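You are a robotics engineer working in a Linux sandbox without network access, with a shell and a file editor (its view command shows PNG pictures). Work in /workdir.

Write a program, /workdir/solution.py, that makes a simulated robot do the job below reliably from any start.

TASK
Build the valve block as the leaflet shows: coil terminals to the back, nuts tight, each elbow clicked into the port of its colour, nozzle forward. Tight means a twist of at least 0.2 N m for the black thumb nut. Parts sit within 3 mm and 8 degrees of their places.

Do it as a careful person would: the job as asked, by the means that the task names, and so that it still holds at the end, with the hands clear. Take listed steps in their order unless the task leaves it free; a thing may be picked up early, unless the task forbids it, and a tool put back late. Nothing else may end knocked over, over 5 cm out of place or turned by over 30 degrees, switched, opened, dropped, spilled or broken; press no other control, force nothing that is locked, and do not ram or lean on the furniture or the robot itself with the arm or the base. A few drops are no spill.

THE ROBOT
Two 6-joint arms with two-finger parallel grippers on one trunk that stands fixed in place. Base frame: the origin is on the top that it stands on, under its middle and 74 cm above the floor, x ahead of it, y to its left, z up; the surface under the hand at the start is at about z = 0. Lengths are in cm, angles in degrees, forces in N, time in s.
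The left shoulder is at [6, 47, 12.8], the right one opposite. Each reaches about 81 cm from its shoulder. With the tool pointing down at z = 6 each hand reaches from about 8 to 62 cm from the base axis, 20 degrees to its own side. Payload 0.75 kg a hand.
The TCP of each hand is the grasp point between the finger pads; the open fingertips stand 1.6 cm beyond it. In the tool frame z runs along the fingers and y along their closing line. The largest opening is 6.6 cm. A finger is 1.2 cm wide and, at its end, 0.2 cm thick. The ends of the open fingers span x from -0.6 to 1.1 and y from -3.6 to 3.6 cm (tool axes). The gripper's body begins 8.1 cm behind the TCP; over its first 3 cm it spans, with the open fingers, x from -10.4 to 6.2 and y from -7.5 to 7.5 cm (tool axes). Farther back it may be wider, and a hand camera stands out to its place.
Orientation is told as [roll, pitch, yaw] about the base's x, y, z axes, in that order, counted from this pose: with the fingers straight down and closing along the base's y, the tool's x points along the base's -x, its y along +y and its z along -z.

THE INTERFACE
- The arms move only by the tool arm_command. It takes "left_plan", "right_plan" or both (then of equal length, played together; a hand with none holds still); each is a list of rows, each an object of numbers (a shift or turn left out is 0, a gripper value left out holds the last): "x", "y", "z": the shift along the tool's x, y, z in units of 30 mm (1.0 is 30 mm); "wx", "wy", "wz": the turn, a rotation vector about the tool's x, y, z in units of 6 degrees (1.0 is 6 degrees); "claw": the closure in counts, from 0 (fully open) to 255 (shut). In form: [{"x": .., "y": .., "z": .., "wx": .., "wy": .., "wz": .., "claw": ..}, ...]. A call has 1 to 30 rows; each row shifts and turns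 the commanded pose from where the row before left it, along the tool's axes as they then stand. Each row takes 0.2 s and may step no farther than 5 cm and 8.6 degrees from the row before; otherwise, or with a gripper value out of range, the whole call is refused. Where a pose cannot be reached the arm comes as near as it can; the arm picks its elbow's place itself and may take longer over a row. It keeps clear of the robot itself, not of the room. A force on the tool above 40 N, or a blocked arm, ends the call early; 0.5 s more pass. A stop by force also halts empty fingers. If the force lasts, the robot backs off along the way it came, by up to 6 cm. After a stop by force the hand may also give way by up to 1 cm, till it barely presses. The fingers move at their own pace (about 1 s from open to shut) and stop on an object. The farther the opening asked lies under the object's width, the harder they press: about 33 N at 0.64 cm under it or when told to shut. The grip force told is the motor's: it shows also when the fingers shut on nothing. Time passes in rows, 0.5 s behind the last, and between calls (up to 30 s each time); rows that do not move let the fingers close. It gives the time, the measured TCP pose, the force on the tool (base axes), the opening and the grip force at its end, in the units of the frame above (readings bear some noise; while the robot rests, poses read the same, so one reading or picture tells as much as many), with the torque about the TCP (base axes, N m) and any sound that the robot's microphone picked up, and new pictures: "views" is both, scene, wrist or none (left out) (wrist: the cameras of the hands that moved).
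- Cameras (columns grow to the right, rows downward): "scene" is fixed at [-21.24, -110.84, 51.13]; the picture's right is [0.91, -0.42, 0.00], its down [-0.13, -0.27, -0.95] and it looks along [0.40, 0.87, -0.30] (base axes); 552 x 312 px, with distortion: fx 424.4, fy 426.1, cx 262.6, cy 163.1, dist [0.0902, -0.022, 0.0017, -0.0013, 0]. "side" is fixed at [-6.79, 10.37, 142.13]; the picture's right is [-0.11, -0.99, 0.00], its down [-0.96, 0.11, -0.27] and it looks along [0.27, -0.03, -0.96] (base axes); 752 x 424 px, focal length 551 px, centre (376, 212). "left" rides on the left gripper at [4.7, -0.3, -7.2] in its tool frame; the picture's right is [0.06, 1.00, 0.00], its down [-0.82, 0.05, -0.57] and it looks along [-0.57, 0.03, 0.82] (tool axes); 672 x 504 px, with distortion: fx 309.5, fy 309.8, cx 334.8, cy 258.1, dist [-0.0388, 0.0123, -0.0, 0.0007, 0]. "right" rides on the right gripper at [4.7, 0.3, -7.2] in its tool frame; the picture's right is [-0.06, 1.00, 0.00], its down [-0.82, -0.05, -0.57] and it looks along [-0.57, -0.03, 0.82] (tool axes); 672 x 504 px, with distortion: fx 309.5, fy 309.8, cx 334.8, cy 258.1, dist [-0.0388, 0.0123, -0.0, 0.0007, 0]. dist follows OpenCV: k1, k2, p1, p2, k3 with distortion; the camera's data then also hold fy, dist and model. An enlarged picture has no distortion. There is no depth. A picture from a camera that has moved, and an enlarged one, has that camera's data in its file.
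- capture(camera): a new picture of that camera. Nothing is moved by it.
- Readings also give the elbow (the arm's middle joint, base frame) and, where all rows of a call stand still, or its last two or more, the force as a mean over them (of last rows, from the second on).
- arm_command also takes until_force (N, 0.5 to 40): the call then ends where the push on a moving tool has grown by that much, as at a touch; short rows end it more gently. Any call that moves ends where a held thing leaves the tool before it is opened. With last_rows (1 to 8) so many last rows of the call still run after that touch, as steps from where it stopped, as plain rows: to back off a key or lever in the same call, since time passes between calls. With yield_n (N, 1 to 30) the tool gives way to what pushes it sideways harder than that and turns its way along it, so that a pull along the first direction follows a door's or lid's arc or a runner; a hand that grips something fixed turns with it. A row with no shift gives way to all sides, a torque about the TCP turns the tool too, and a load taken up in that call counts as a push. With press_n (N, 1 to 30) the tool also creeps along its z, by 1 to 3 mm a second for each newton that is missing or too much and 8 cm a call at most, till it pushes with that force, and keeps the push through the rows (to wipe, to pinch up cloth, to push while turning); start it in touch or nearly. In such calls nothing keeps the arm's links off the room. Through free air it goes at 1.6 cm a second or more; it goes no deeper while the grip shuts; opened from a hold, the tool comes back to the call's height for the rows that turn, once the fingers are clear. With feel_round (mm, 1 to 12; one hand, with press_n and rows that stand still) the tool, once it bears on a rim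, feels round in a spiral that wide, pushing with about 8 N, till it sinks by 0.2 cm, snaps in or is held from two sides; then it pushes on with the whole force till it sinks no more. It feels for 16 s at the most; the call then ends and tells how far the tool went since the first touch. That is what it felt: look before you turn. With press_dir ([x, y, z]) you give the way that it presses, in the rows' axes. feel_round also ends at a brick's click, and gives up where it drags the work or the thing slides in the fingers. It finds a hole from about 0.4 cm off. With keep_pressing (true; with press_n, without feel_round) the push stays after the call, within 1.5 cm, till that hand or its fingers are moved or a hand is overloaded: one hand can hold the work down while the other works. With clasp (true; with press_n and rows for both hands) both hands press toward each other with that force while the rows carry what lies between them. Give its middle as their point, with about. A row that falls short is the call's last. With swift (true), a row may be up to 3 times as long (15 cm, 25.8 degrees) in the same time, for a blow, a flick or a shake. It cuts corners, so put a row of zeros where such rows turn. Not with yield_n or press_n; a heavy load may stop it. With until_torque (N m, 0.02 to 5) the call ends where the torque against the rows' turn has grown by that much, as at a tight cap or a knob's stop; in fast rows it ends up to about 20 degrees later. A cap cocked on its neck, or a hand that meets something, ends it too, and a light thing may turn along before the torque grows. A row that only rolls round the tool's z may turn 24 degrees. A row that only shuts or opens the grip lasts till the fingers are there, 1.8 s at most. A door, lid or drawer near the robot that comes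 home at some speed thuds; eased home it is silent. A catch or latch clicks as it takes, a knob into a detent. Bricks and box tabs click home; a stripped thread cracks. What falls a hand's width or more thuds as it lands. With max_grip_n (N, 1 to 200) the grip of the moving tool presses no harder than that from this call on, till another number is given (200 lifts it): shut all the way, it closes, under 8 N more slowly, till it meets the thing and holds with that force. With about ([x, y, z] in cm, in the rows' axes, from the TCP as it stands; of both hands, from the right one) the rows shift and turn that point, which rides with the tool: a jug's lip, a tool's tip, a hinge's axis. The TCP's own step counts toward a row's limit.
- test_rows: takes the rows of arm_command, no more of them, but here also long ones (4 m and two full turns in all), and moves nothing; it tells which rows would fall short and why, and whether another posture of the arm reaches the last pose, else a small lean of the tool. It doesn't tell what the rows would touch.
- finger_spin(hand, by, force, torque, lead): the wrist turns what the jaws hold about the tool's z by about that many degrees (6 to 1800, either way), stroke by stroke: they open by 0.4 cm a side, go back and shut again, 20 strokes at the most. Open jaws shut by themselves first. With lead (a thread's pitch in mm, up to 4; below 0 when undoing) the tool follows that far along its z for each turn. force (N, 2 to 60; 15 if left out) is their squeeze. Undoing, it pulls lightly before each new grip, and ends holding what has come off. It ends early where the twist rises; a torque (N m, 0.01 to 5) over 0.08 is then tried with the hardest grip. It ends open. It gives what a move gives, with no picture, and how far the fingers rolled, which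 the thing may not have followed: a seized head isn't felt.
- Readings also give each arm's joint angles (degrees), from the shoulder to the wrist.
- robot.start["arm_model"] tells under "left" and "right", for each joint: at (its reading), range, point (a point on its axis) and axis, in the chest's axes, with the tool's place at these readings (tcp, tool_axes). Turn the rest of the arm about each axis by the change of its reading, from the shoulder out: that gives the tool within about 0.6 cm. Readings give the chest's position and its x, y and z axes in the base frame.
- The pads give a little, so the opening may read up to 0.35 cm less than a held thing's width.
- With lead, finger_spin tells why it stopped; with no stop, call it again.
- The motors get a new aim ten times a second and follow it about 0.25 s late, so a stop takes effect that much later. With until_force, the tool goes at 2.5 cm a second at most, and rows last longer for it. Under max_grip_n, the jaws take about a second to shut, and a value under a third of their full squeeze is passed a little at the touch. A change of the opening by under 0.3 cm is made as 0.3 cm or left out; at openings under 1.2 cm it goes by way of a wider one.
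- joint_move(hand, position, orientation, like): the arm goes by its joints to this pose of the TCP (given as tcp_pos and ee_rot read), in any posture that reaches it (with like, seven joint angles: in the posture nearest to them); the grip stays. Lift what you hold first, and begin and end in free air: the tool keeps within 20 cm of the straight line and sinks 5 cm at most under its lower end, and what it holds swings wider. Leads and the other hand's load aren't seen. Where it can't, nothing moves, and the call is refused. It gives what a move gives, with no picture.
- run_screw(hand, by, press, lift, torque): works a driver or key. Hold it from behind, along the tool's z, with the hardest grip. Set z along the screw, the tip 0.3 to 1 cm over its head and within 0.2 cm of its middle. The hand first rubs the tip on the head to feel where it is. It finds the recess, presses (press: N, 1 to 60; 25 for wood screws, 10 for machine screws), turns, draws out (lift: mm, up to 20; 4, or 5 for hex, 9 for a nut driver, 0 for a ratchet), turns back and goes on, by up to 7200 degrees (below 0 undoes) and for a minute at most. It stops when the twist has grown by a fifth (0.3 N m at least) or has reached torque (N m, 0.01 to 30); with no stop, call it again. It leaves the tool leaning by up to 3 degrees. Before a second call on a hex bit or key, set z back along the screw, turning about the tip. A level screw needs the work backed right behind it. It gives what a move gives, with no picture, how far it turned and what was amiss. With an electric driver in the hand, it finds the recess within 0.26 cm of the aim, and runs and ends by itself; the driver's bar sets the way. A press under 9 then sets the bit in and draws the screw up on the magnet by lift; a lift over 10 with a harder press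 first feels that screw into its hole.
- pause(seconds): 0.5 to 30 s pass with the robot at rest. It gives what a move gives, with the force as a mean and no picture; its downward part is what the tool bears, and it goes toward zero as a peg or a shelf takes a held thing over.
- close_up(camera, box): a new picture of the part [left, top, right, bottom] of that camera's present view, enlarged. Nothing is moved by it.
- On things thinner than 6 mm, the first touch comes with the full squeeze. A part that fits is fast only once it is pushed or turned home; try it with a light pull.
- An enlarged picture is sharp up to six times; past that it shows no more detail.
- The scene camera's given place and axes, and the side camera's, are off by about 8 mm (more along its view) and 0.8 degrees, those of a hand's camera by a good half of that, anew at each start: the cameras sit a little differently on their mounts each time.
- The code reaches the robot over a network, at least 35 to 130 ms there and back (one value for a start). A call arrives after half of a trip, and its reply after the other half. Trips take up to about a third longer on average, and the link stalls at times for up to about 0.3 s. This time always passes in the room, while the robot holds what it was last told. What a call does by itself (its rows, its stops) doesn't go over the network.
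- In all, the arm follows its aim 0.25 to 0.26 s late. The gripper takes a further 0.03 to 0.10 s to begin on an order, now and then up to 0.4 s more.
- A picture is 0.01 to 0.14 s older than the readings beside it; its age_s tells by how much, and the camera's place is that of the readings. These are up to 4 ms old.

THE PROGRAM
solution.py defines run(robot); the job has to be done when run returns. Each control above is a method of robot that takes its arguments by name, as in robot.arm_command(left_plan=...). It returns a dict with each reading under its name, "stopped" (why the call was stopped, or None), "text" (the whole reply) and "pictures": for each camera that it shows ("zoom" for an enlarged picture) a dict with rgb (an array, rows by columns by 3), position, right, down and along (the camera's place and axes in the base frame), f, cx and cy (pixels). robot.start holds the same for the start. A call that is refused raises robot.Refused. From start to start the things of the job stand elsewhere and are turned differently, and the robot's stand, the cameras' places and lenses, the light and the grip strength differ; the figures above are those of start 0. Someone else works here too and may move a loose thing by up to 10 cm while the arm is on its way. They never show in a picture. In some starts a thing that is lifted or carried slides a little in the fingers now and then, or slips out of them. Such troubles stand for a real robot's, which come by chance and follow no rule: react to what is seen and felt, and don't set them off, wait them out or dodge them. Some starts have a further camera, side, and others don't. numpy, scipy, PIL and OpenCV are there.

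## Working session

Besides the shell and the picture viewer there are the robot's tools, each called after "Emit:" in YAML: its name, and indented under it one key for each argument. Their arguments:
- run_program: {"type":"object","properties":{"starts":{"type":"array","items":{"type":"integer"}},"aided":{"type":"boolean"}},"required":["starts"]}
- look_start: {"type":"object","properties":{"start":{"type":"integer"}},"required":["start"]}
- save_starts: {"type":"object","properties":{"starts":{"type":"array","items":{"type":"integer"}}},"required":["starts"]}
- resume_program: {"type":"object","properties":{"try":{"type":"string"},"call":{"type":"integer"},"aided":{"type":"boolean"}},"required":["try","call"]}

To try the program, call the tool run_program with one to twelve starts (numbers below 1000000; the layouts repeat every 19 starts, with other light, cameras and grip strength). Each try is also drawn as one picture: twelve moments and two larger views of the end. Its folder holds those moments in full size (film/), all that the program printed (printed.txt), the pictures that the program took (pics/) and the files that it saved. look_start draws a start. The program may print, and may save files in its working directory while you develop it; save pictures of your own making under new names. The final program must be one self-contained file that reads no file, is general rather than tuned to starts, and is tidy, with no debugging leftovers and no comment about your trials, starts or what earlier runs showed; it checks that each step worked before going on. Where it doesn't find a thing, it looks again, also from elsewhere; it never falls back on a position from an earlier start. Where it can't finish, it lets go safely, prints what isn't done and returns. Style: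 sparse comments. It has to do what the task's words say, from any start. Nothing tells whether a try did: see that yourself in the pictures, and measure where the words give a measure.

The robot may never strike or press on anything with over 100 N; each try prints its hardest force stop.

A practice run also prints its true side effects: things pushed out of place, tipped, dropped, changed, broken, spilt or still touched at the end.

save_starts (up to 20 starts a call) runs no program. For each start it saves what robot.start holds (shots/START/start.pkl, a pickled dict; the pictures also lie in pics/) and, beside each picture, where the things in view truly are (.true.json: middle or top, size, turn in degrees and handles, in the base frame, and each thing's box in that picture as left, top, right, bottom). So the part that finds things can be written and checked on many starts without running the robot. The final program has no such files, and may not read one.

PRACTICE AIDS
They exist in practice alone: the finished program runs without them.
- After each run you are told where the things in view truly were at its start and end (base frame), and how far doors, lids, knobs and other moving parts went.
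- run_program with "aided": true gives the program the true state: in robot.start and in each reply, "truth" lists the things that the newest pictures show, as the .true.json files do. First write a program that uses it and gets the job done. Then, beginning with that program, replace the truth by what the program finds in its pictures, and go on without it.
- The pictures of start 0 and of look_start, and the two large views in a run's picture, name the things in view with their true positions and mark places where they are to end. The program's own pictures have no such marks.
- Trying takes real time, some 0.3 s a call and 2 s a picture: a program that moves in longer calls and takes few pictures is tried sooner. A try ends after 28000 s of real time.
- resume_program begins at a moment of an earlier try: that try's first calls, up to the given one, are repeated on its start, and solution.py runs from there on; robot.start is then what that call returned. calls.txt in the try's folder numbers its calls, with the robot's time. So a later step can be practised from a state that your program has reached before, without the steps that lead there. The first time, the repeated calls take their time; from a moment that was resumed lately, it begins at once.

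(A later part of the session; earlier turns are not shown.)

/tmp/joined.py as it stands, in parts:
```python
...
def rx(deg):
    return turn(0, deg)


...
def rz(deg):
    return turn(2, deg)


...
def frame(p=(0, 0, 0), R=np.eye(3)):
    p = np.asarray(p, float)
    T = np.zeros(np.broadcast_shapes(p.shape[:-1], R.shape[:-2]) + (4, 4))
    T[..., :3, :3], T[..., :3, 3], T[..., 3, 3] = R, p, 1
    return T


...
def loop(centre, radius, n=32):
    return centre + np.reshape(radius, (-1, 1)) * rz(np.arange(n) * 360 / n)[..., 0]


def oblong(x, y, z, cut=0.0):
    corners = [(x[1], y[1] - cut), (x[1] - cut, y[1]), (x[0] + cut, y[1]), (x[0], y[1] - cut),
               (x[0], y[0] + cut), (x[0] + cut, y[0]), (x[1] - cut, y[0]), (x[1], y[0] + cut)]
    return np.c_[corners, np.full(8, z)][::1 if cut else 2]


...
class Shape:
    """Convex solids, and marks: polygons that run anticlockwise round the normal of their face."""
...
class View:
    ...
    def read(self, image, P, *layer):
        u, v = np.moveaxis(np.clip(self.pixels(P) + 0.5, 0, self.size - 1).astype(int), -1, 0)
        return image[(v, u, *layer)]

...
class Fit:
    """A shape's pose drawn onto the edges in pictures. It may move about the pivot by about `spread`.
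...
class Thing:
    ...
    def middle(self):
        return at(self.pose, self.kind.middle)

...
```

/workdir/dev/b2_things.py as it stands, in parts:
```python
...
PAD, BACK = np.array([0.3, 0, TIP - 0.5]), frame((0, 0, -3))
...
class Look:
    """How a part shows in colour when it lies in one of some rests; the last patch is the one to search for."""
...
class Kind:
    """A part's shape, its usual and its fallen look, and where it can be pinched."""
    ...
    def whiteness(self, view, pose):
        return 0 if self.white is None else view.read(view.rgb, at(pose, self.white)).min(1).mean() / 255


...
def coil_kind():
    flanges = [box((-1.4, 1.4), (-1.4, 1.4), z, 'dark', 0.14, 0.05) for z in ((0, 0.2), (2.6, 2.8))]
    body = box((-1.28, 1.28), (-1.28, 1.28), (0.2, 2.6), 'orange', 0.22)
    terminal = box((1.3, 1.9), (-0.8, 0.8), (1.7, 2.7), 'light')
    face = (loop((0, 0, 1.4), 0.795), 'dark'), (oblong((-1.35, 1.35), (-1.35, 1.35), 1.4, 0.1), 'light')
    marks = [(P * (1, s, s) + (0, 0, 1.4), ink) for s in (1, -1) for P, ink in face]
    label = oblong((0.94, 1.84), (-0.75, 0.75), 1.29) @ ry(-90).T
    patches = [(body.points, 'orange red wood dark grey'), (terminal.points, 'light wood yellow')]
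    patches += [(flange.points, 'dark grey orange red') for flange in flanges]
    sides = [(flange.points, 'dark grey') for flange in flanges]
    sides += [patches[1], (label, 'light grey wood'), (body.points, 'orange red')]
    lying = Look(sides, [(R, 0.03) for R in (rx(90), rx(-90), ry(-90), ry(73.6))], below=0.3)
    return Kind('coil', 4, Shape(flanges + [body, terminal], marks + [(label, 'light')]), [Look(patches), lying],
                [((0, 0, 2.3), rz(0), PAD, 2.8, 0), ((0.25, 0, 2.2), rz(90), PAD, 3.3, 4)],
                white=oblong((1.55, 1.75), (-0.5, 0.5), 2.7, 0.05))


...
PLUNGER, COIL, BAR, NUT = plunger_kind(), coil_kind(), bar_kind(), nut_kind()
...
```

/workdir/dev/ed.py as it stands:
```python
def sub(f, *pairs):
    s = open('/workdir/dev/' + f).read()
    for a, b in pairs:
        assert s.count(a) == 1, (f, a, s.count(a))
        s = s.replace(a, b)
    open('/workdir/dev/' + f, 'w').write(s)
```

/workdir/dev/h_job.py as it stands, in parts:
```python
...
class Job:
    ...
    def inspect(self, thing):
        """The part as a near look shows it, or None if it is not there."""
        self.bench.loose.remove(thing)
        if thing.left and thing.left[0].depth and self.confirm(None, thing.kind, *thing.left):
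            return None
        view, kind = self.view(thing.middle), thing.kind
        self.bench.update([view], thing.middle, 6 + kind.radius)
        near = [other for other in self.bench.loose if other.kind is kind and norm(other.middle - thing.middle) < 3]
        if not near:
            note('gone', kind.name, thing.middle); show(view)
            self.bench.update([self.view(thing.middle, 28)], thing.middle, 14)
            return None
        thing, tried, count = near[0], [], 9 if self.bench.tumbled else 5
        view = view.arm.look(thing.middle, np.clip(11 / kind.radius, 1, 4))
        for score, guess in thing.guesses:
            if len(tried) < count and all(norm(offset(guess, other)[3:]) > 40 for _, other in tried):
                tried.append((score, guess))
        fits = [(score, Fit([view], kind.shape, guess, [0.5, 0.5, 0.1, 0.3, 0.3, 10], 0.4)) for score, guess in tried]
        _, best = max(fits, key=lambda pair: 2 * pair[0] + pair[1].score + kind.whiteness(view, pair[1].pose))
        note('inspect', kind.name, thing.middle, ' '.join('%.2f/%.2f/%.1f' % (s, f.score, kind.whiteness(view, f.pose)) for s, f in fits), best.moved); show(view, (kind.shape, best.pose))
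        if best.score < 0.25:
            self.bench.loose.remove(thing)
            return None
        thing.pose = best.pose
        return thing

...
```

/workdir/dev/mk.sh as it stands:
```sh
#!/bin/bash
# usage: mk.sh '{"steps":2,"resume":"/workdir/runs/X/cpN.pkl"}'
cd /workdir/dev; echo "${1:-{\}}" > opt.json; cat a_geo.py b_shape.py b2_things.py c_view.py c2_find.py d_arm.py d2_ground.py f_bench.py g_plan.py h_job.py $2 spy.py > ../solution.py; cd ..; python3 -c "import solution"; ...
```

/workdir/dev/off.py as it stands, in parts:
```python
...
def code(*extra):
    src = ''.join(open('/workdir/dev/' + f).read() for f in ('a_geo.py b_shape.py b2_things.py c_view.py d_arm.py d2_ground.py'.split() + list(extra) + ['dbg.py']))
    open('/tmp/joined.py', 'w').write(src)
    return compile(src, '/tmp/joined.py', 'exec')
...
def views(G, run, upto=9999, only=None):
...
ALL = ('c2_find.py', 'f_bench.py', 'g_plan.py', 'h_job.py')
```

View /tmp/a.png

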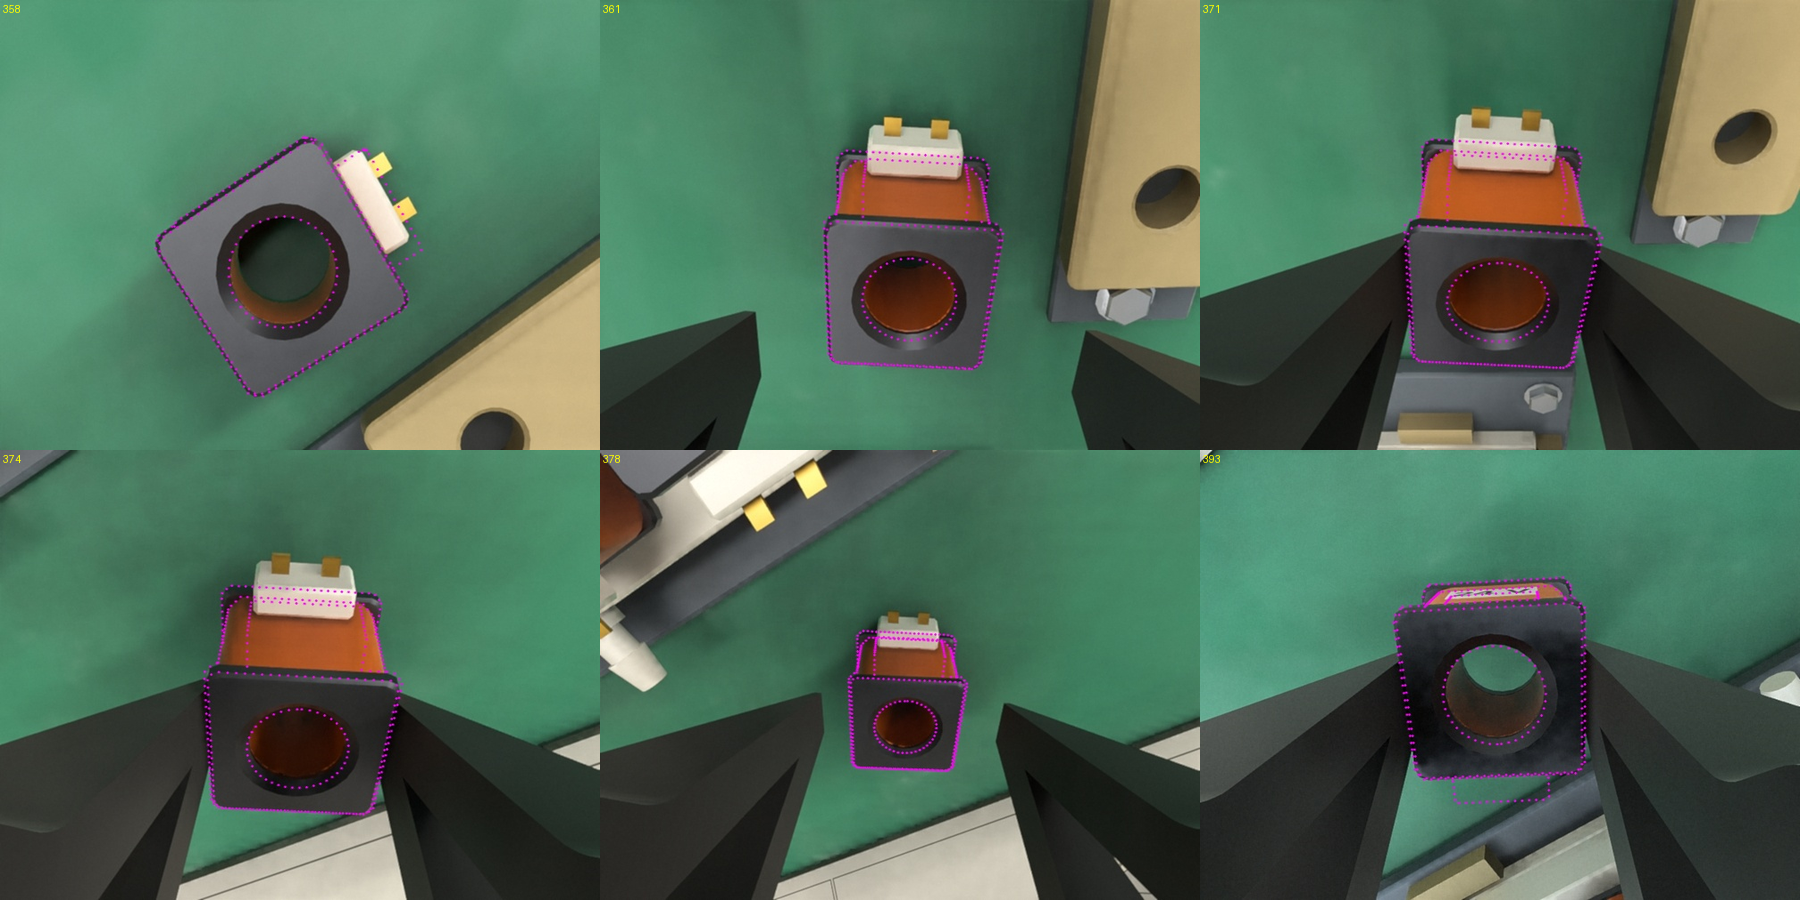

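```bash
cd /workdir/dev; cp -r /workdir/dev/*.py bak3/ 2>/dev/null; cat > /tmp/e.py <<'EOF'
from ed import sub
sub('b2_things.py', ("""    face = (loop((0, 0, 1.4), 0.795), 'dark'), (oblong((-1.35, 1.35), (-1.35, 1.35), 1.4, 0.1), 'light')
    marks = [(P * (1, s, s) + (0, 0, 1.4), ink) for s in (1, -1) for P, ink in face]
""", """    marks = [(P * (1, s, s) + (0, 0, 1.4), ink) for s, bore in ((1, 0.795), (-1, 0.98)) for P, ink in (
        (loop((0, 0, 1.4), bore), 'dark'), (oblong((-1.35, 1.35), (-1.35, 1.35), 1.4, 0.1), 'light'))]
"""))
EOF
PYTHONPATH=. python3 /tmp/e.py; cat spy.py | head -80; ls /workdir/runs | tail -60 | tr '\n' ' '; grep -h -B3 -A6 "TROUBLE" /workdir/runs/0[3-6]*/spy.txt | grep -c nut
```

```text
import pickle as _pk, sys as _sys, traceback as _tb, os as _os, json as _js, time as _tm
np.set_printoptions(precision=2, suppress=True, linewidth=200)
_OPT = _js.load(open('/workdir/dev/opt.json')) if _os.path.exists('/workdir/dev/opt.json') else {}
_EV = []
class Spy:
    def __init__(s, robot):
        s.robot, s.start, s.Refused, s.n, s.k = robot, robot.start, robot.Refused, 0, 0
        if 'resume' in _OPT: s.start = dict(s.start, pictures={c: robot.capture(camera=c)['pictures'][c] for c in ('left', 'right')})
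        s.f = open('spy.txt', 'w'); s.p = open('views.pkl', 'wb')
        global SPY; SPY = s
    def __getattr__(s, name):
        def call(**k):
            r = getattr(s.robot, name)(**k); s.n += 1
            fr = [f.name for f in _tb.extract_stack()[:-1] if f.filename.endswith('solution.py')][3:]
            h = 'left' if 'left_plan' in k else 'right' if 'right_plan' in k else k.get('hand')
            o = {a: (len(b) if a.endswith('plan') else b) for a, b in k.items() if a != 'box'}
            extra = [l for l in r['text'].split('\n') if l and not l.startswith(('t:', 'left_', 'right_', 'chest', 'stops so')) and 'joints allow' not in l]
            print(s.n, r.get('t'), '>'.join(fr), name, o, *([r[h + x] for x in ('_tcp_pos', '_ee_rot', '_force', '_opening')] if h and h + '_force' in r else []), ' | '.join(extra)[:600] if h else '', file=s.f, flush=True)
            return r
        return call
def note(*a):
    if a[0] == 'TROUBLE' and not isinstance(a[1], Trouble): print('BUG', repr(a[1])[:300], [(f.name, f.lineno) for f in _tb.extract_tb(a[1].__traceback__)][-3:]); raise KeyboardInterrupt('bug')
    if a[0] in ('TROUBLE', 'STUCK', 'gone', 'NOT DONE', 'BAR', 'BINDS'): _EV.append('%d %s' % (SPY.n, a[0] if a[0] in ('STUCK', 'gone', 'BAR', 'BINDS') else ' '.join(map(str, a[a[0] == 'TROUBLE':]))[:44].replace('the ', '')))
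    print('   #', SPY.n, *[round(float(x), 2) if isinstance(x, (float, np.floating)) else x for x in a], file=SPY.f, flush=True)
def show(v, *pairs):
    _pk.dump(dict(n=SPY.n, fits=[T for _, T in pairs]), SPY.p)
    im = np.ascontiguousarray(v.raw).copy()
    for (shape, T), col in zip(pairs, [(255, 0, 255), (255, 255, 0), (0, 255, 255)]):
        P = at(T, shape.edges(at(inv(T), v.eye))[0])
        for u in v.pixels(P[v.shows(P)]): cv2.circle(im, tuple(np.round(u * 16).astype(int).tolist()), 12, col, -1, cv2.LINE_AA, 4)
    cv2.imwrite('v%03d.jpg' % SPY.n, im[..., ::-1])
_KINDS = {k.name: k for k in [PLUNGER, COIL, BAR, NUT, RACK, *ELBOWS.values()]}
class _P(_pk.Pickler):
    def persistent_id(s, o):
        if isinstance(o, Spy): return 'robot'
        if isinstance(o, Kind): return o.name
        if isinstance(o, type) and globals().get(o.__name__) is o: return '.' + o.__name__
        if isinstance(o, (Ground, Plan, Exception, Grasp, View)): return 'ground'
        if isinstance(o, dict) and 'left_tcp_pos' in o: return 'reply'
class _U(_pk.Unpickler):
    def persistent_load(s, i):
        return SPY if i == 'robot' else None if i in ('ground', 'reply') else globals()[i[1:]] if i[0] == '.' else _KINDS[i]
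def checkpoint(job, tag):
    note('=== checkpoint', tag)
    _P(open('cp%d.pkl' % SPY.n, 'wb')).dump((job, SPY.start))if 0 else _P(open('cp%d.pkl' % SPY.n, 'wb')).dump(job)
    SPY.k += 1
    if SPY.k > _OPT.get('steps', 999): raise KeyboardInterrupt('enough')
def resumed(robot):
    if 'resume' not in _OPT: return None
    job = _U(open(_OPT['resume'], 'rb')).load(); SPY.n = int(_OPT['resume'].split('cp')[-1][:-4])
    job.ground = job.bench.ground(floor=3); job.tried = [t for t in job.tried if len(t) == 2]; job.tight = getattr(job, 'tight', 0); job.trouble = None; job.used = []; job.clicked = getattr(job, 'clicked', set())
    for a in job.arms: a.reply = robot.start; a.last_seen = None; a.clicked = job.clicked; a.part = None
    job.bench.tumbled = getattr(job.bench, 'tumbled', False)
    for t in job.bench.loose: t.sure = getattr(t, 'sure', False); t.left = getattr(t, 'left', None)
    return job
_look = Arm.look
def look(self, *a, **k):
    v = _look(self, *a, **k)
    _pk.dump(dict(n=SPY.n, side=self.side, q=v.q, opening=v.opening, jpg=cv2.imencode('.png', v.raw)[1], f=v.f, centre=v.centre, pose=v.pose, hand=v.hand), SPY.p); SPY.p.flush()
    return v
Arm.look = look
_run = run
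def run(robot):
    try: _run(Spy(robot))
    except KeyboardInterrupt as e: print('halted at', SPY.n, e)
    finally: print(SPY.n, 'calls;', len(_EV), 'events:', '; '.join(_EV[:5] + _EV[5:][-1:]))
_follow = Arm.follow
def follow(self, legs, *a, **k):
    q, lag = self.q.copy(), self.lag.copy(); r = _follow(self, legs, *a, **k)
    d = legs[-1][-1] - legs[-1][-2]
    print(_js.dumps([self.side, *[np.round(v, 3).tolist() for v in (q, lag, legs[-1][-1], d, self.q)], len(legs), self.load is not None, a]), file=open('moves.txt', 'a'))
    return r
Arm.follow = follow
_play = Arm.play
def play(self, *a, **k):
    r = _play(self, *a, **k)
    if r: print(_js.dumps([self.side, self.q.round(3).tolist(), self.behind.round(3).tolist(), self.reply[self.side + '_force'], self.reply[self.side + '_moment'], self.load is not None]), file=open('forces.txt', 'a'))
    return r
055_start57 055_start58 055_start59 055_start60 056_start50 057_start50 058_start50 059_start50 060_start50 061_start50 062_start61 062_start62 062_start63 062_start64 062_start65 062_start66 062_start67 062_start68 062_start69 062_start70 062_start71 062_start72 063_start200 063_start201 063_start202 063_start203 063_start204 063_start205 063_start206 063_start207 063_start208 063_start209 063_start210 063_start211 064_start208 065_start208 066_start73 066_start74 066_start75 066_start76 066_start77 066_start78 066_start79 066_start80 066_start81 066_start82 066_start83 066_start94 067_start113 067_start84 067_start85 067_start86 067_start87 067_start88 067_start89 067_start90 067_start91 067_start92 067_start93 067_start97 90
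```

```bash
cd /workdir; python3 - <<'EOF'
import glob, os
for d in sorted(glob.glob('runs/0[2-6]*')):
    if not os.path.exists(d + '/spy.txt'): continue
    k = ''; lines = open(d + '/spy.txt').read().splitlines()
    for i, l in enumerate(lines):
        if 'checkpoint' in l: k = l.split()[4]
        if 'TROUBLE' in l and k == 'nut':
            nxt = [m for m in lines[i+1:i+12] if ' inspect ' in m or 'stray' in m][:1]
            print(os.path.basename(d), l.strip()[:90], '|', nxt[0].strip()[:110] if nxt else '')
EOF
```

```text
026_start1 # 309 TROUBLE the nut is not where it was | # 313 inspect nut [ 23.11 -22.2    0.75] 0.87 [0.42] [0] [ 0.01  0.02 -0.15 -0.16  0.1   6.49]
026_start1 # 324 TROUBLE the nut is not in the fingers | 
037_start2 # 475 TROUBLE no view of the point [ 59. -62.   1.] | 
037_start3 # 486 TROUBLE the nut is not where it was | 
037_start3 # 676 TROUBLE the nut does not get tight | 
037_start3 # 803 TROUBLE no nut is in sight | 
037_start3 # 904 TROUBLE no nut is in sight | 
037_start3 # 988 TROUBLE no nut is in sight | 
037_start3 # 1088 TROUBLE no nut is in sight | 
037_start3 # 1185 TROUBLE no nut is in sight | 
037_start3 # 1290 TROUBLE no nut is in sight | 
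037_start3 # 1391 TROUBLE no nut is in sight | 
037_start3 # 1497 TROUBLE no nut is in sight | 
037_start3 # 1590 TROUBLE no nut is in sight | 
037_start3 # 1683 TROUBLE no nut is in sight | 
043_start21 # 403 TROUBLE no view of the point [ 60. -63.   1.] | 
043_start22 # 395 TROUBLE the nut is not where it was | 
047_start40 # 492 TROUBLE the nut is not where it was | 
048_start1 # 442 TROUBLE 'float' object has no attribute 'clip' | 
048_start1 # 458 TROUBLE 'float' object has no attribute 'clip' | 
048_start1 # 473 TROUBLE 'float' object has no attribute 'clip' | 
048_start1 # 492 TROUBLE 'float' object has no attribute 'clip' | 
048_start1 # 508 TROUBLE 'float' object has no attribute 'clip' | 
048_start1 # 524 TROUBLE 'float' object has no attribute 'clip' | 
048_start1 # 539 TROUBLE 'float' object has no attribute 'clip' | 
048_start1 # 556 TROUBLE 'float' object has no attribute 'clip' | 
048_start1 # 576 TROUBLE 'float' object has no attribute 'clip' | 
048_start1 # 592 TROUBLE 'float' object has no attribute 'clip' | 
048_start1 # 608 TROUBLE 'float' object has no attribute 'clip' | 
048_start1 # 634 TROUBLE 'float' object has no attribute 'clip' | 
048_start1 # 653 TROUBLE 'float' object has no attribute 'clip' | 
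048_start1 # 660 TROUBLE gave up on the nut: 'float' object has no attribute 'clip' | # 666 inspect red elbow [ 50.14 -24.57   0.8 ] 0.82/0.95/0.0 0.79/0.25/0.0 0.66/0.94/0.0 0.64/0.22/0.0 0.61/0.
048_start11 # 462 TROUBLE 'float' object has no attribute 'clip' | 
048_start11 # 477 TROUBLE 'float' object has no attribute 'clip' | 
048_start11 # 500 TROUBLE 'float' object has no attribute 'clip' | 
048_start11 # 515 TROUBLE 'float' object has no attribute 'clip' | 
048_start11 # 531 TROUBLE 'float' object has no attribute 'clip' | 
048_start11 # 546 TROUBLE 'float' object has no attribute 'clip' | 
048_start11 # 561 TROUBLE 'float' object has no attribute 'clip' | 
048_start11 # 576 TROUBLE 'float' object has no attribute 'clip' | 
048_start11 # 605 TROUBLE 'float' object has no attribute 'clip' | 
048_start11 # 622 TROUBLE 'float' object has no attribute 'clip' | 
048_start11 # 688 TROUBLE 'float' object has no attribute 'clip' | 
048_start11 # 748 TROUBLE 'float' object has no attribute 'clip' | 
048_start11 # 854 TROUBLE 'float' object has no attribute 'clip' | 
048_start11 # 861 TROUBLE gave up on the nut: 'float' object has no attribute 'clip' | # 867 inspect red elbow [ 26.8  -29.54   0.8 ] 0.86/0.91/0.0 0.84/0.30/0.0 0.63/0.91/0.0 0.61/0.37/0.0 0.59/0.
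048_start16 # 456 TROUBLE 'float' object has no attribute 'clip' | 
048_start16 # 471 TROUBLE 'float' object has no attribute 'clip' | 
048_start16 # 493 TROUBLE 'float' object has no attribute 'clip' | 
048_start16 # 515 TROUBLE 'float' object has no attribute 'clip' | 
048_start16 # 532 TROUBLE 'float' object has no attribute 'clip' | 
048_start16 # 552 TROUBLE 'float' object has no attribute 'clip' | 
048_start16 # 570 TROUBLE 'float' object has no attribute 'clip' | 
048_start16 # 588 TROUBLE 'float' object has no attribute 'clip' | 
048_start16 # 605 TROUBLE 'float' object has no attribute 'clip' | 
048_start16 # 623 TROUBLE 'float' object has no attribute 'clip' | 
048_start16 # 641 TROUBLE 'float' object has no attribute 'clip' | 
048_start16 # 658 TROUBLE 'float' object has no attribute 'clip' | 
048_start16 # 675 TROUBLE 'float' object has no attribute 'clip' | 
048_start16 # 682 TROUBLE gave up on the nut: 'float' object has no attribute 'clip' | # 688 inspect red elbow [ 54.79 -32.93   0.8 ] 0.89/0.91/0.0 0.84/0.39/0.0 0.66/0.94/0.0 0.61/0.51/0.0 0.61/0.
048_start4 # 488 TROUBLE 'float' object has no attribute 'clip' | 
048_start4 # 505 TROUBLE 'float' object has no attribute 'clip' | 
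048_start4 # 526 TROUBLE 'float' object has no attribute 'clip' | 
048_start4 # 542 TROUBLE 'float' object has no attribute 'clip' | 
048_start4 # 557 TROUBLE 'float' object has no attribute 'clip' | 
048_start4 # 572 TROUBLE 'float' object has no attribute 'clip' | 
048_start4 # 587 TROUBLE 'float' object has no attribute 'clip' | 
048_start4 # 594 TROUBLE no view of the point [ 58. -47.   1.] | 
048_start4 # 647 TROUBLE 'float' object has no attribute 'clip' | 
048_start4 # 706 TROUBLE 'float' object has no attribute 'clip' | 
048_start4 # 793 TROUBLE no view of the point [ 58. -47.   1.] | 
048_start4 # 879 TROUBLE no view of the point [ 58. -47.   1.] | 
048_start4 # 965 TROUBLE no view of the point [ 58. -47.   1.] | # 969 inspect red elbow [ 25.07 -18.53   0.8 ] 0.88/0.99/0.0 0.83/0.25/0.0 0.65/0.94/0.0 0.62/0.41/0.0 0.62/0.
048_start4 # 965 TROUBLE gave up on the nut: no view of the point [ 58. -47.   1.] | # 969 inspect red elbow [ 25.07 -18.53   0.8 ] 0.88/0.99/0.0 0.83/0.25/0.0 0.65/0.94/0.0 0.62/0.41/0.0 0.62/0.
048_start5 # 459 TROUBLE 'float' object has no attribute 'clip' | 
048_start5 # 476 TROUBLE 'float' object has no attribute 'clip' | 
048_start5 # 492 TROUBLE 'float' object has no attribute 'clip' | 
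048_start5 # 513 TROUBLE 'float' object has no attribute 'clip' | 
048_start5 # 536 TROUBLE 'float' object has no attribute 'clip' | 
048_start5 # 552 TROUBLE 'float' object has no attribute 'clip' | 
048_start5 # 568 TROUBLE 'float' object has no attribute 'clip' | 
048_start5 # 585 TROUBLE 'float' object has no attribute 'clip' | 
048_start5 # 600 TROUBLE 'float' object has no attribute 'clip' | 
048_start5 # 666 TROUBLE 'float' object has no attribute 'clip' | 
048_start5 # 682 TROUBLE 'float' object has no attribute 'clip' | 
048_start5 # 698 TROUBLE 'float' object has no attribute 'clip' | 
048_start5 # 757 TROUBLE 'float' object has no attribute 'clip' | 
048_start5 # 764 TROUBLE gave up on the nut: 'float' object has no attribute 'clip' | # 768 inspect red elbow [ 38.94 -36.48   0.8 ] 0.83/0.93/0.0 0.79/0.33/0.0 0.63/0.94/0.0 0.63/0.40/0.0 0.58/0.
050_start8 # 1482 TROUBLE the nut is not where it was | 
054_start46 # 516 TROUBLE drop nut | 
066_start78 # 439 TROUBLE there is nowhere to put the nut | 
066_start78 # 439 TROUBLE there is nowhere to put the nut | 
066_start78 # 460 TROUBLE there is nowhere to put the nut | 
066_start78 # 460 TROUBLE there is nowhere to put the nut | 
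067_start89 # 440 TROUBLE the nut is not where it was | 
```

```bash
cd /workdir/dev; cat > t53.py <<'EOF'
from off import *
import numpy as np, re
np.set_printoptions(precision=2, suppress=True, linewidth=200)
exec(code(*ALL))
out = []
for d in sorted(sum([glob.glob('/workdir/runs/%s*' % r) for r in sys.argv[1:]], [])):
    ns = [int(l.split()[1]) for l in open(d + '/spy.txt') if ' inspect coil ' in l]
    if not ns: continue
    for n, v in views(globals(), os.path.basename(d), max(ns), set(ns)).items():
        T = v.fits[0]; sp = [0.5, 0.5, 0.1, 0.3, 0.3, 10]
        a = Fit([v], COIL.shape, T, sp, 0.4); b = Fit([v], COIL.shape, T @ frame((0, 0, 2.8), rx(180)), sp, 0.4)
        out.append((a.score - b.score, os.path.basename(d), n, a.score, b.score, T[2, 2], COIL.whiteness(v, a.pose), COIL.whiteness(v, b.pose)))
out.sort()
for o in out[:14]: print('%.2f %s %d %.2f %.2f up %.1f  %.2f %.2f' % o)
print(len(out), np.percentile([o[0] for o in out], [5, 25, 50, 75]))
EOF
python3 t53.py 066 067 062
```

```text
-0.20 067_start84 358 0.72 0.92 up 1.0  0.84 0.82
0.12 066_start94 273 0.78 0.66 up 1.0  0.75 0.22
0.13 066_start74 390 0.49 0.36 up 0.0  0.61 0.13
0.14 066_start75 201 0.81 0.68 up 1.0  0.80 0.27
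0.14 066_start76 288 0.90 0.76 up 1.0  0.98 0.98
0.15 067_start113 285 0.85 0.70 up 1.0  0.92 0.92
0.16 062_start66 270 0.89 0.73 up 1.0  0.99 1.00
0.16 062_start66 305 0.80 0.63 up 1.0  1.00 0.99
0.17 062_start65 288 0.77 0.60 up 1.0  0.84 0.83
0.17 067_start86 306 0.76 0.59 up 1.0  0.72 0.22
0.17 067_start85 305 0.88 0.71 up 1.0  0.79 0.28
0.17 062_start70 199 0.83 0.66 up 1.0  0.88 0.29
0.17 067_start85 242 0.92 0.75 up 1.0  0.77 0.77
0.18 066_start80 288 0.74 0.56 up 1.0  0.98 0.98
155 [0.167 0.214 0.23  0.245]
```

```bash
cd /workdir/dev; cat > /tmp/e.py <<'EOF'
from ed import sub
sub('b2_things.py', ("""    return Kind('coil', 4, Shape(flanges + [body, terminal], marks + [(label, 'light')]), [Look(patches), lying],
                [((0, 0, 2.3), rz(0), PAD, 2.8, 0), ((0.25, 0, 2.2), rz(90), PAD, 3.3, 4)],
                white=oblong((1.55, 1.75), (-0.5, 0.5), 2.7, 0.05))
""", """    pinches = [((0, 0, 2.3), rz(0), PAD, 2.8, 0), ((0.25, 0, 2.2), rz(90), PAD, 3.3, 4),
               ((0, 0, 0.5), rz(0), PAD, 2.8, 6)]
    return Kind('coil', 4, Shape(flanges + [body, terminal], marks + [(label, 'light')]), [Look(patches), lying],
                pinches, white=oblong((1.55, 1.75), (-0.5, 0.5), 2.7, 0.05))
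"""))
sub('h_job.py', ("""        fits = [(score, Fit([view], kind.shape, guess, [0.5, 0.5, 0.1, 0.3, 0.3, 10], 0.4)) for score, guess in tried]
        _, best = max(fits, key=lambda pair: 2 * pair[0] + pair[1].score + kind.whiteness(view, pair[1].pose))
""", """        spread = [0.5, 0.5, 0.1, 0.3, 0.3, 10]
        fits = [(score, Fit([view], kind.shape, guess, spread, 0.4)) for score, guess in tried]
        _, best = max(fits, key=lambda pair: 2 * pair[0] + pair[1].score + kind.whiteness(view, pair[1].pose))
        if kind is COIL:  # its colours look alike when it stands on its head
            over = Fit([view], kind.shape, best.pose @ frame((0, 0, 2 * kind.middle[2]), rx(180)), spread, 0.4)
            best = over if over.score > best.score + 0.05 else best
"""))
EOF
PYTHONPATH=. python3 /tmp/e.py; grep -n "^35[0-4] " /workdir/runs/067_start84/spy.txt | cut -c1-120;  ./mk.sh '{"resume":"/workdir/runs/067_start84/cp354.pkl","steps":6}'; sed -n 345,358p /workdir/runs/067_start84/calls.txt | cut -c1-100; cat d2_ground.py
```

```text
458:350 518.5 build>fit_all>attempt>advance>put>thread>insert>nudge>play>play arm_command {'left_plan': 3} [26.46, -8.43
460:351 519.7 build>fit_all>attempt>advance>put>leave>push>play>play arm_command {'left_plan': 3} [26.46, -8.43, 7.12] [
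461:352 520.8 build>fit_all>attempt>advance>put>leave>release>grip arm_command {'left_plan': 1} [26.44, -8.56, 6.69] [-3
462:353 522.1 build>fit_all>attempt>advance>put>leave>release>move>follow>follow>play>play arm_command {'left_plan': 4} 
464:354 None build>fit_all>attempt>advance>put>leave>confirm>sight_left>look>look close_up {'camera': 'left'} 
345 504.0 s arm_command
346 509.4 s arm_command
347 510.6 s arm_command
348 516.1 s arm_command
349 517.3 s arm_command
350 518.5 s arm_command
351 519.7 s arm_command
352 520.8 s arm_command
353 522.1 s arm_command
354 522.2 s close_up
355 523.0 s test_rows
356 527.2 s arm_command
357 527.3 s capture
358 528.1 s close_up


class Ground:
    """How high things stand over the bench, on grids that widen them by a tight, a fair and a roomy margin."""

    CELL, CORNER, SIZE, MARGINS = 0.125, np.array([-25, -75]), (880, 1200), (0.05, 0.45, 1.2)

    def __init__(self, obstacles, floor=0.0):
        self.maps = [np.full(self.SIZE, floor, np.float32) for _ in self.MARGINS]
        for outline, top in sorted(obstacles, key=lambda obstacle: obstacle[1]):
            rim = [self.cells(outline)[:, ::-1].astype(np.int32)]
            for heights, margin in zip(self.maps, self.MARGINS):
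                cv2.fillPoly(heights, rim, max(float(top), floor))
                cv2.polylines(heights, rim, True, max(float(top), floor), int(2 * margin / self.CELL) + 1)

    @classmethod
    def cells(cls, P):
        return np.clip((P[..., :2] - cls.CORNER) / cls.CELL + 0.5, 0, np.array(cls.SIZE) - 1).astype(int)

    def height(self, level, P):
        i = self.cells(P)
        return self.maps[level][i[..., 0], i[..., 1]]

    def gap(self, level, poses, P):
        """The least height of the points over the ground, in each of the poses."""
        P = P @ np.swapaxes(poses[:, :3, :3], 1, 2) + poses[:, None, :3, 3]
        return (P[..., 2] - self.height(level, P)).min(1)

    def free(self, poses, opening, load=None, room=0.8):
        """In which poses the hand and its load have so much room below them."""
        points = hand_points(opening) + ((at(load.hold, load.kind.skin),) if load else ())
        return self.gap(2, poses, np.vstack(points)) > room

    def cramp(self, poses, opening):
        """What it costs the hand to work in these poses; infinite where it would touch something."""
        tips, body = hand_points(opening)
        tight, fair, roomy = (self.gap(level, poses, tips) for level in range(3))
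        near, far = (self.gap(level, poses, body) for level in (1, 2))
        cost = np.clip(0.25 - tight, 0, 1) * 4 + 1.5 * (fair < -0.1) + 0.5 * (roomy < -0.1) + np.clip(2 - far, 0, 2)
        return np.where((tight > -0.05) & (near > 0.5), cost, np.inf)


def outlines(T, solids):
    placed = [at(T, solid.points) for solid in solids]
    return [(cv2.convexHull(np.float32(P[:, :2]))[:, 0], P[:, 2].max()) for P in placed]
```

Emit:
resume_program:
  try: "067_start84"
  call: 353

```text
start 84: the program ran to its end; ended at 762 s after 154 calls; force stops 0; side effects: none; picture: runs/068_start84/film.png
truly, at the start (base frame, cm): valve plunger middle [12.4, 23.7, 1.4], turned -88.0 degrees; valve coil middle [27.0, 12.6, 1.4], turned 178.0 degrees; valve plunger middle [14.6, 13.4, 1.4], turned 50.0 degrees; valve coil middle [24.0, 20.6, 1.4], turned -109.0 degrees; valve plunger middle [17.9, 24.8, 1.4], turned 51.0 degrees; valve coil middle [8.3, 15.5, 1.4], turned 151.0 degrees; valve plunger middle [35.9, 0.4, 1.4], turned 41.0 degrees; valve coil middle [19.8, 30.2, 1.4], turned 6.0 degrees; clamp bar middle [11.9, -0.7, 0.5], turned -102.0 degrees; red hose elbow middle [28.3, -23.6, 0.8], turned 141.0 degrees; yellow hose elbow middle [39.7, -34.5, 0.8], turned -81.0 degrees; green hose elbow middle [19.0, -4.9, 0.8], turned -54.0 degrees; blue hose elbow middle [34.1, -18.0, 0.8], turned -160.0 degrees; black thumb nut middle [23.4, -36.3, 0.8], turned -58.0 degrees; black thumb nut middle [-2.0, -28.5, 0.8], turned -147.0 degrees; air manifold middle [26.3, -5.0, 4.6], turned -90.0 degrees
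truly, at the end (base frame, cm): valve plunger middle [26.9, -3.0, 4.4], turned -76.0 degrees; valve coil middle [27.2, -3.0, 4.4], turned -90.0 degrees; valve plunger middle [26.9, -7.0, 4.4], turned 132.0 degrees; valve coil middle [27.2, -11.0, 4.4], turned -90.0 degrees; valve plunger middle [26.9, 1.0, 4.4], turned 101.0 degrees; valve coil middle [27.2, -7.0, 4.4], turned -90.0 degrees; valve plunger middle [26.9, -11.0, 4.4], turned -104.0 degrees; valve coil middle [27.1, 1.0, 4.4], turned -91.0 degrees; clamp bar middle [26.9, -5.1, 6.3], turned -90.0 degrees; red hose elbow middle [28.3, -23.6, 0.8], turned 141.0 degrees; yellow hose elbow middle [39.7, -34.5, 0.8], turned -81.0 degrees; green hose elbow middle [19.0, -4.9, 0.8], turned -54.0 degrees; blue hose elbow middle [34.1, -18.0, 0.8], turned -160.0 degrees; black thumb nut middle [26.9, -14.6, 8.0], turned -51.0 degrees; black thumb nut middle [-2.0, -28.5, 0.8], turned -147.0 degrees; air manifold middle [26.4, -5.0, 4.6], turned -90.0 degrees
halted at 506 enough
506 calls; 0 events:
```

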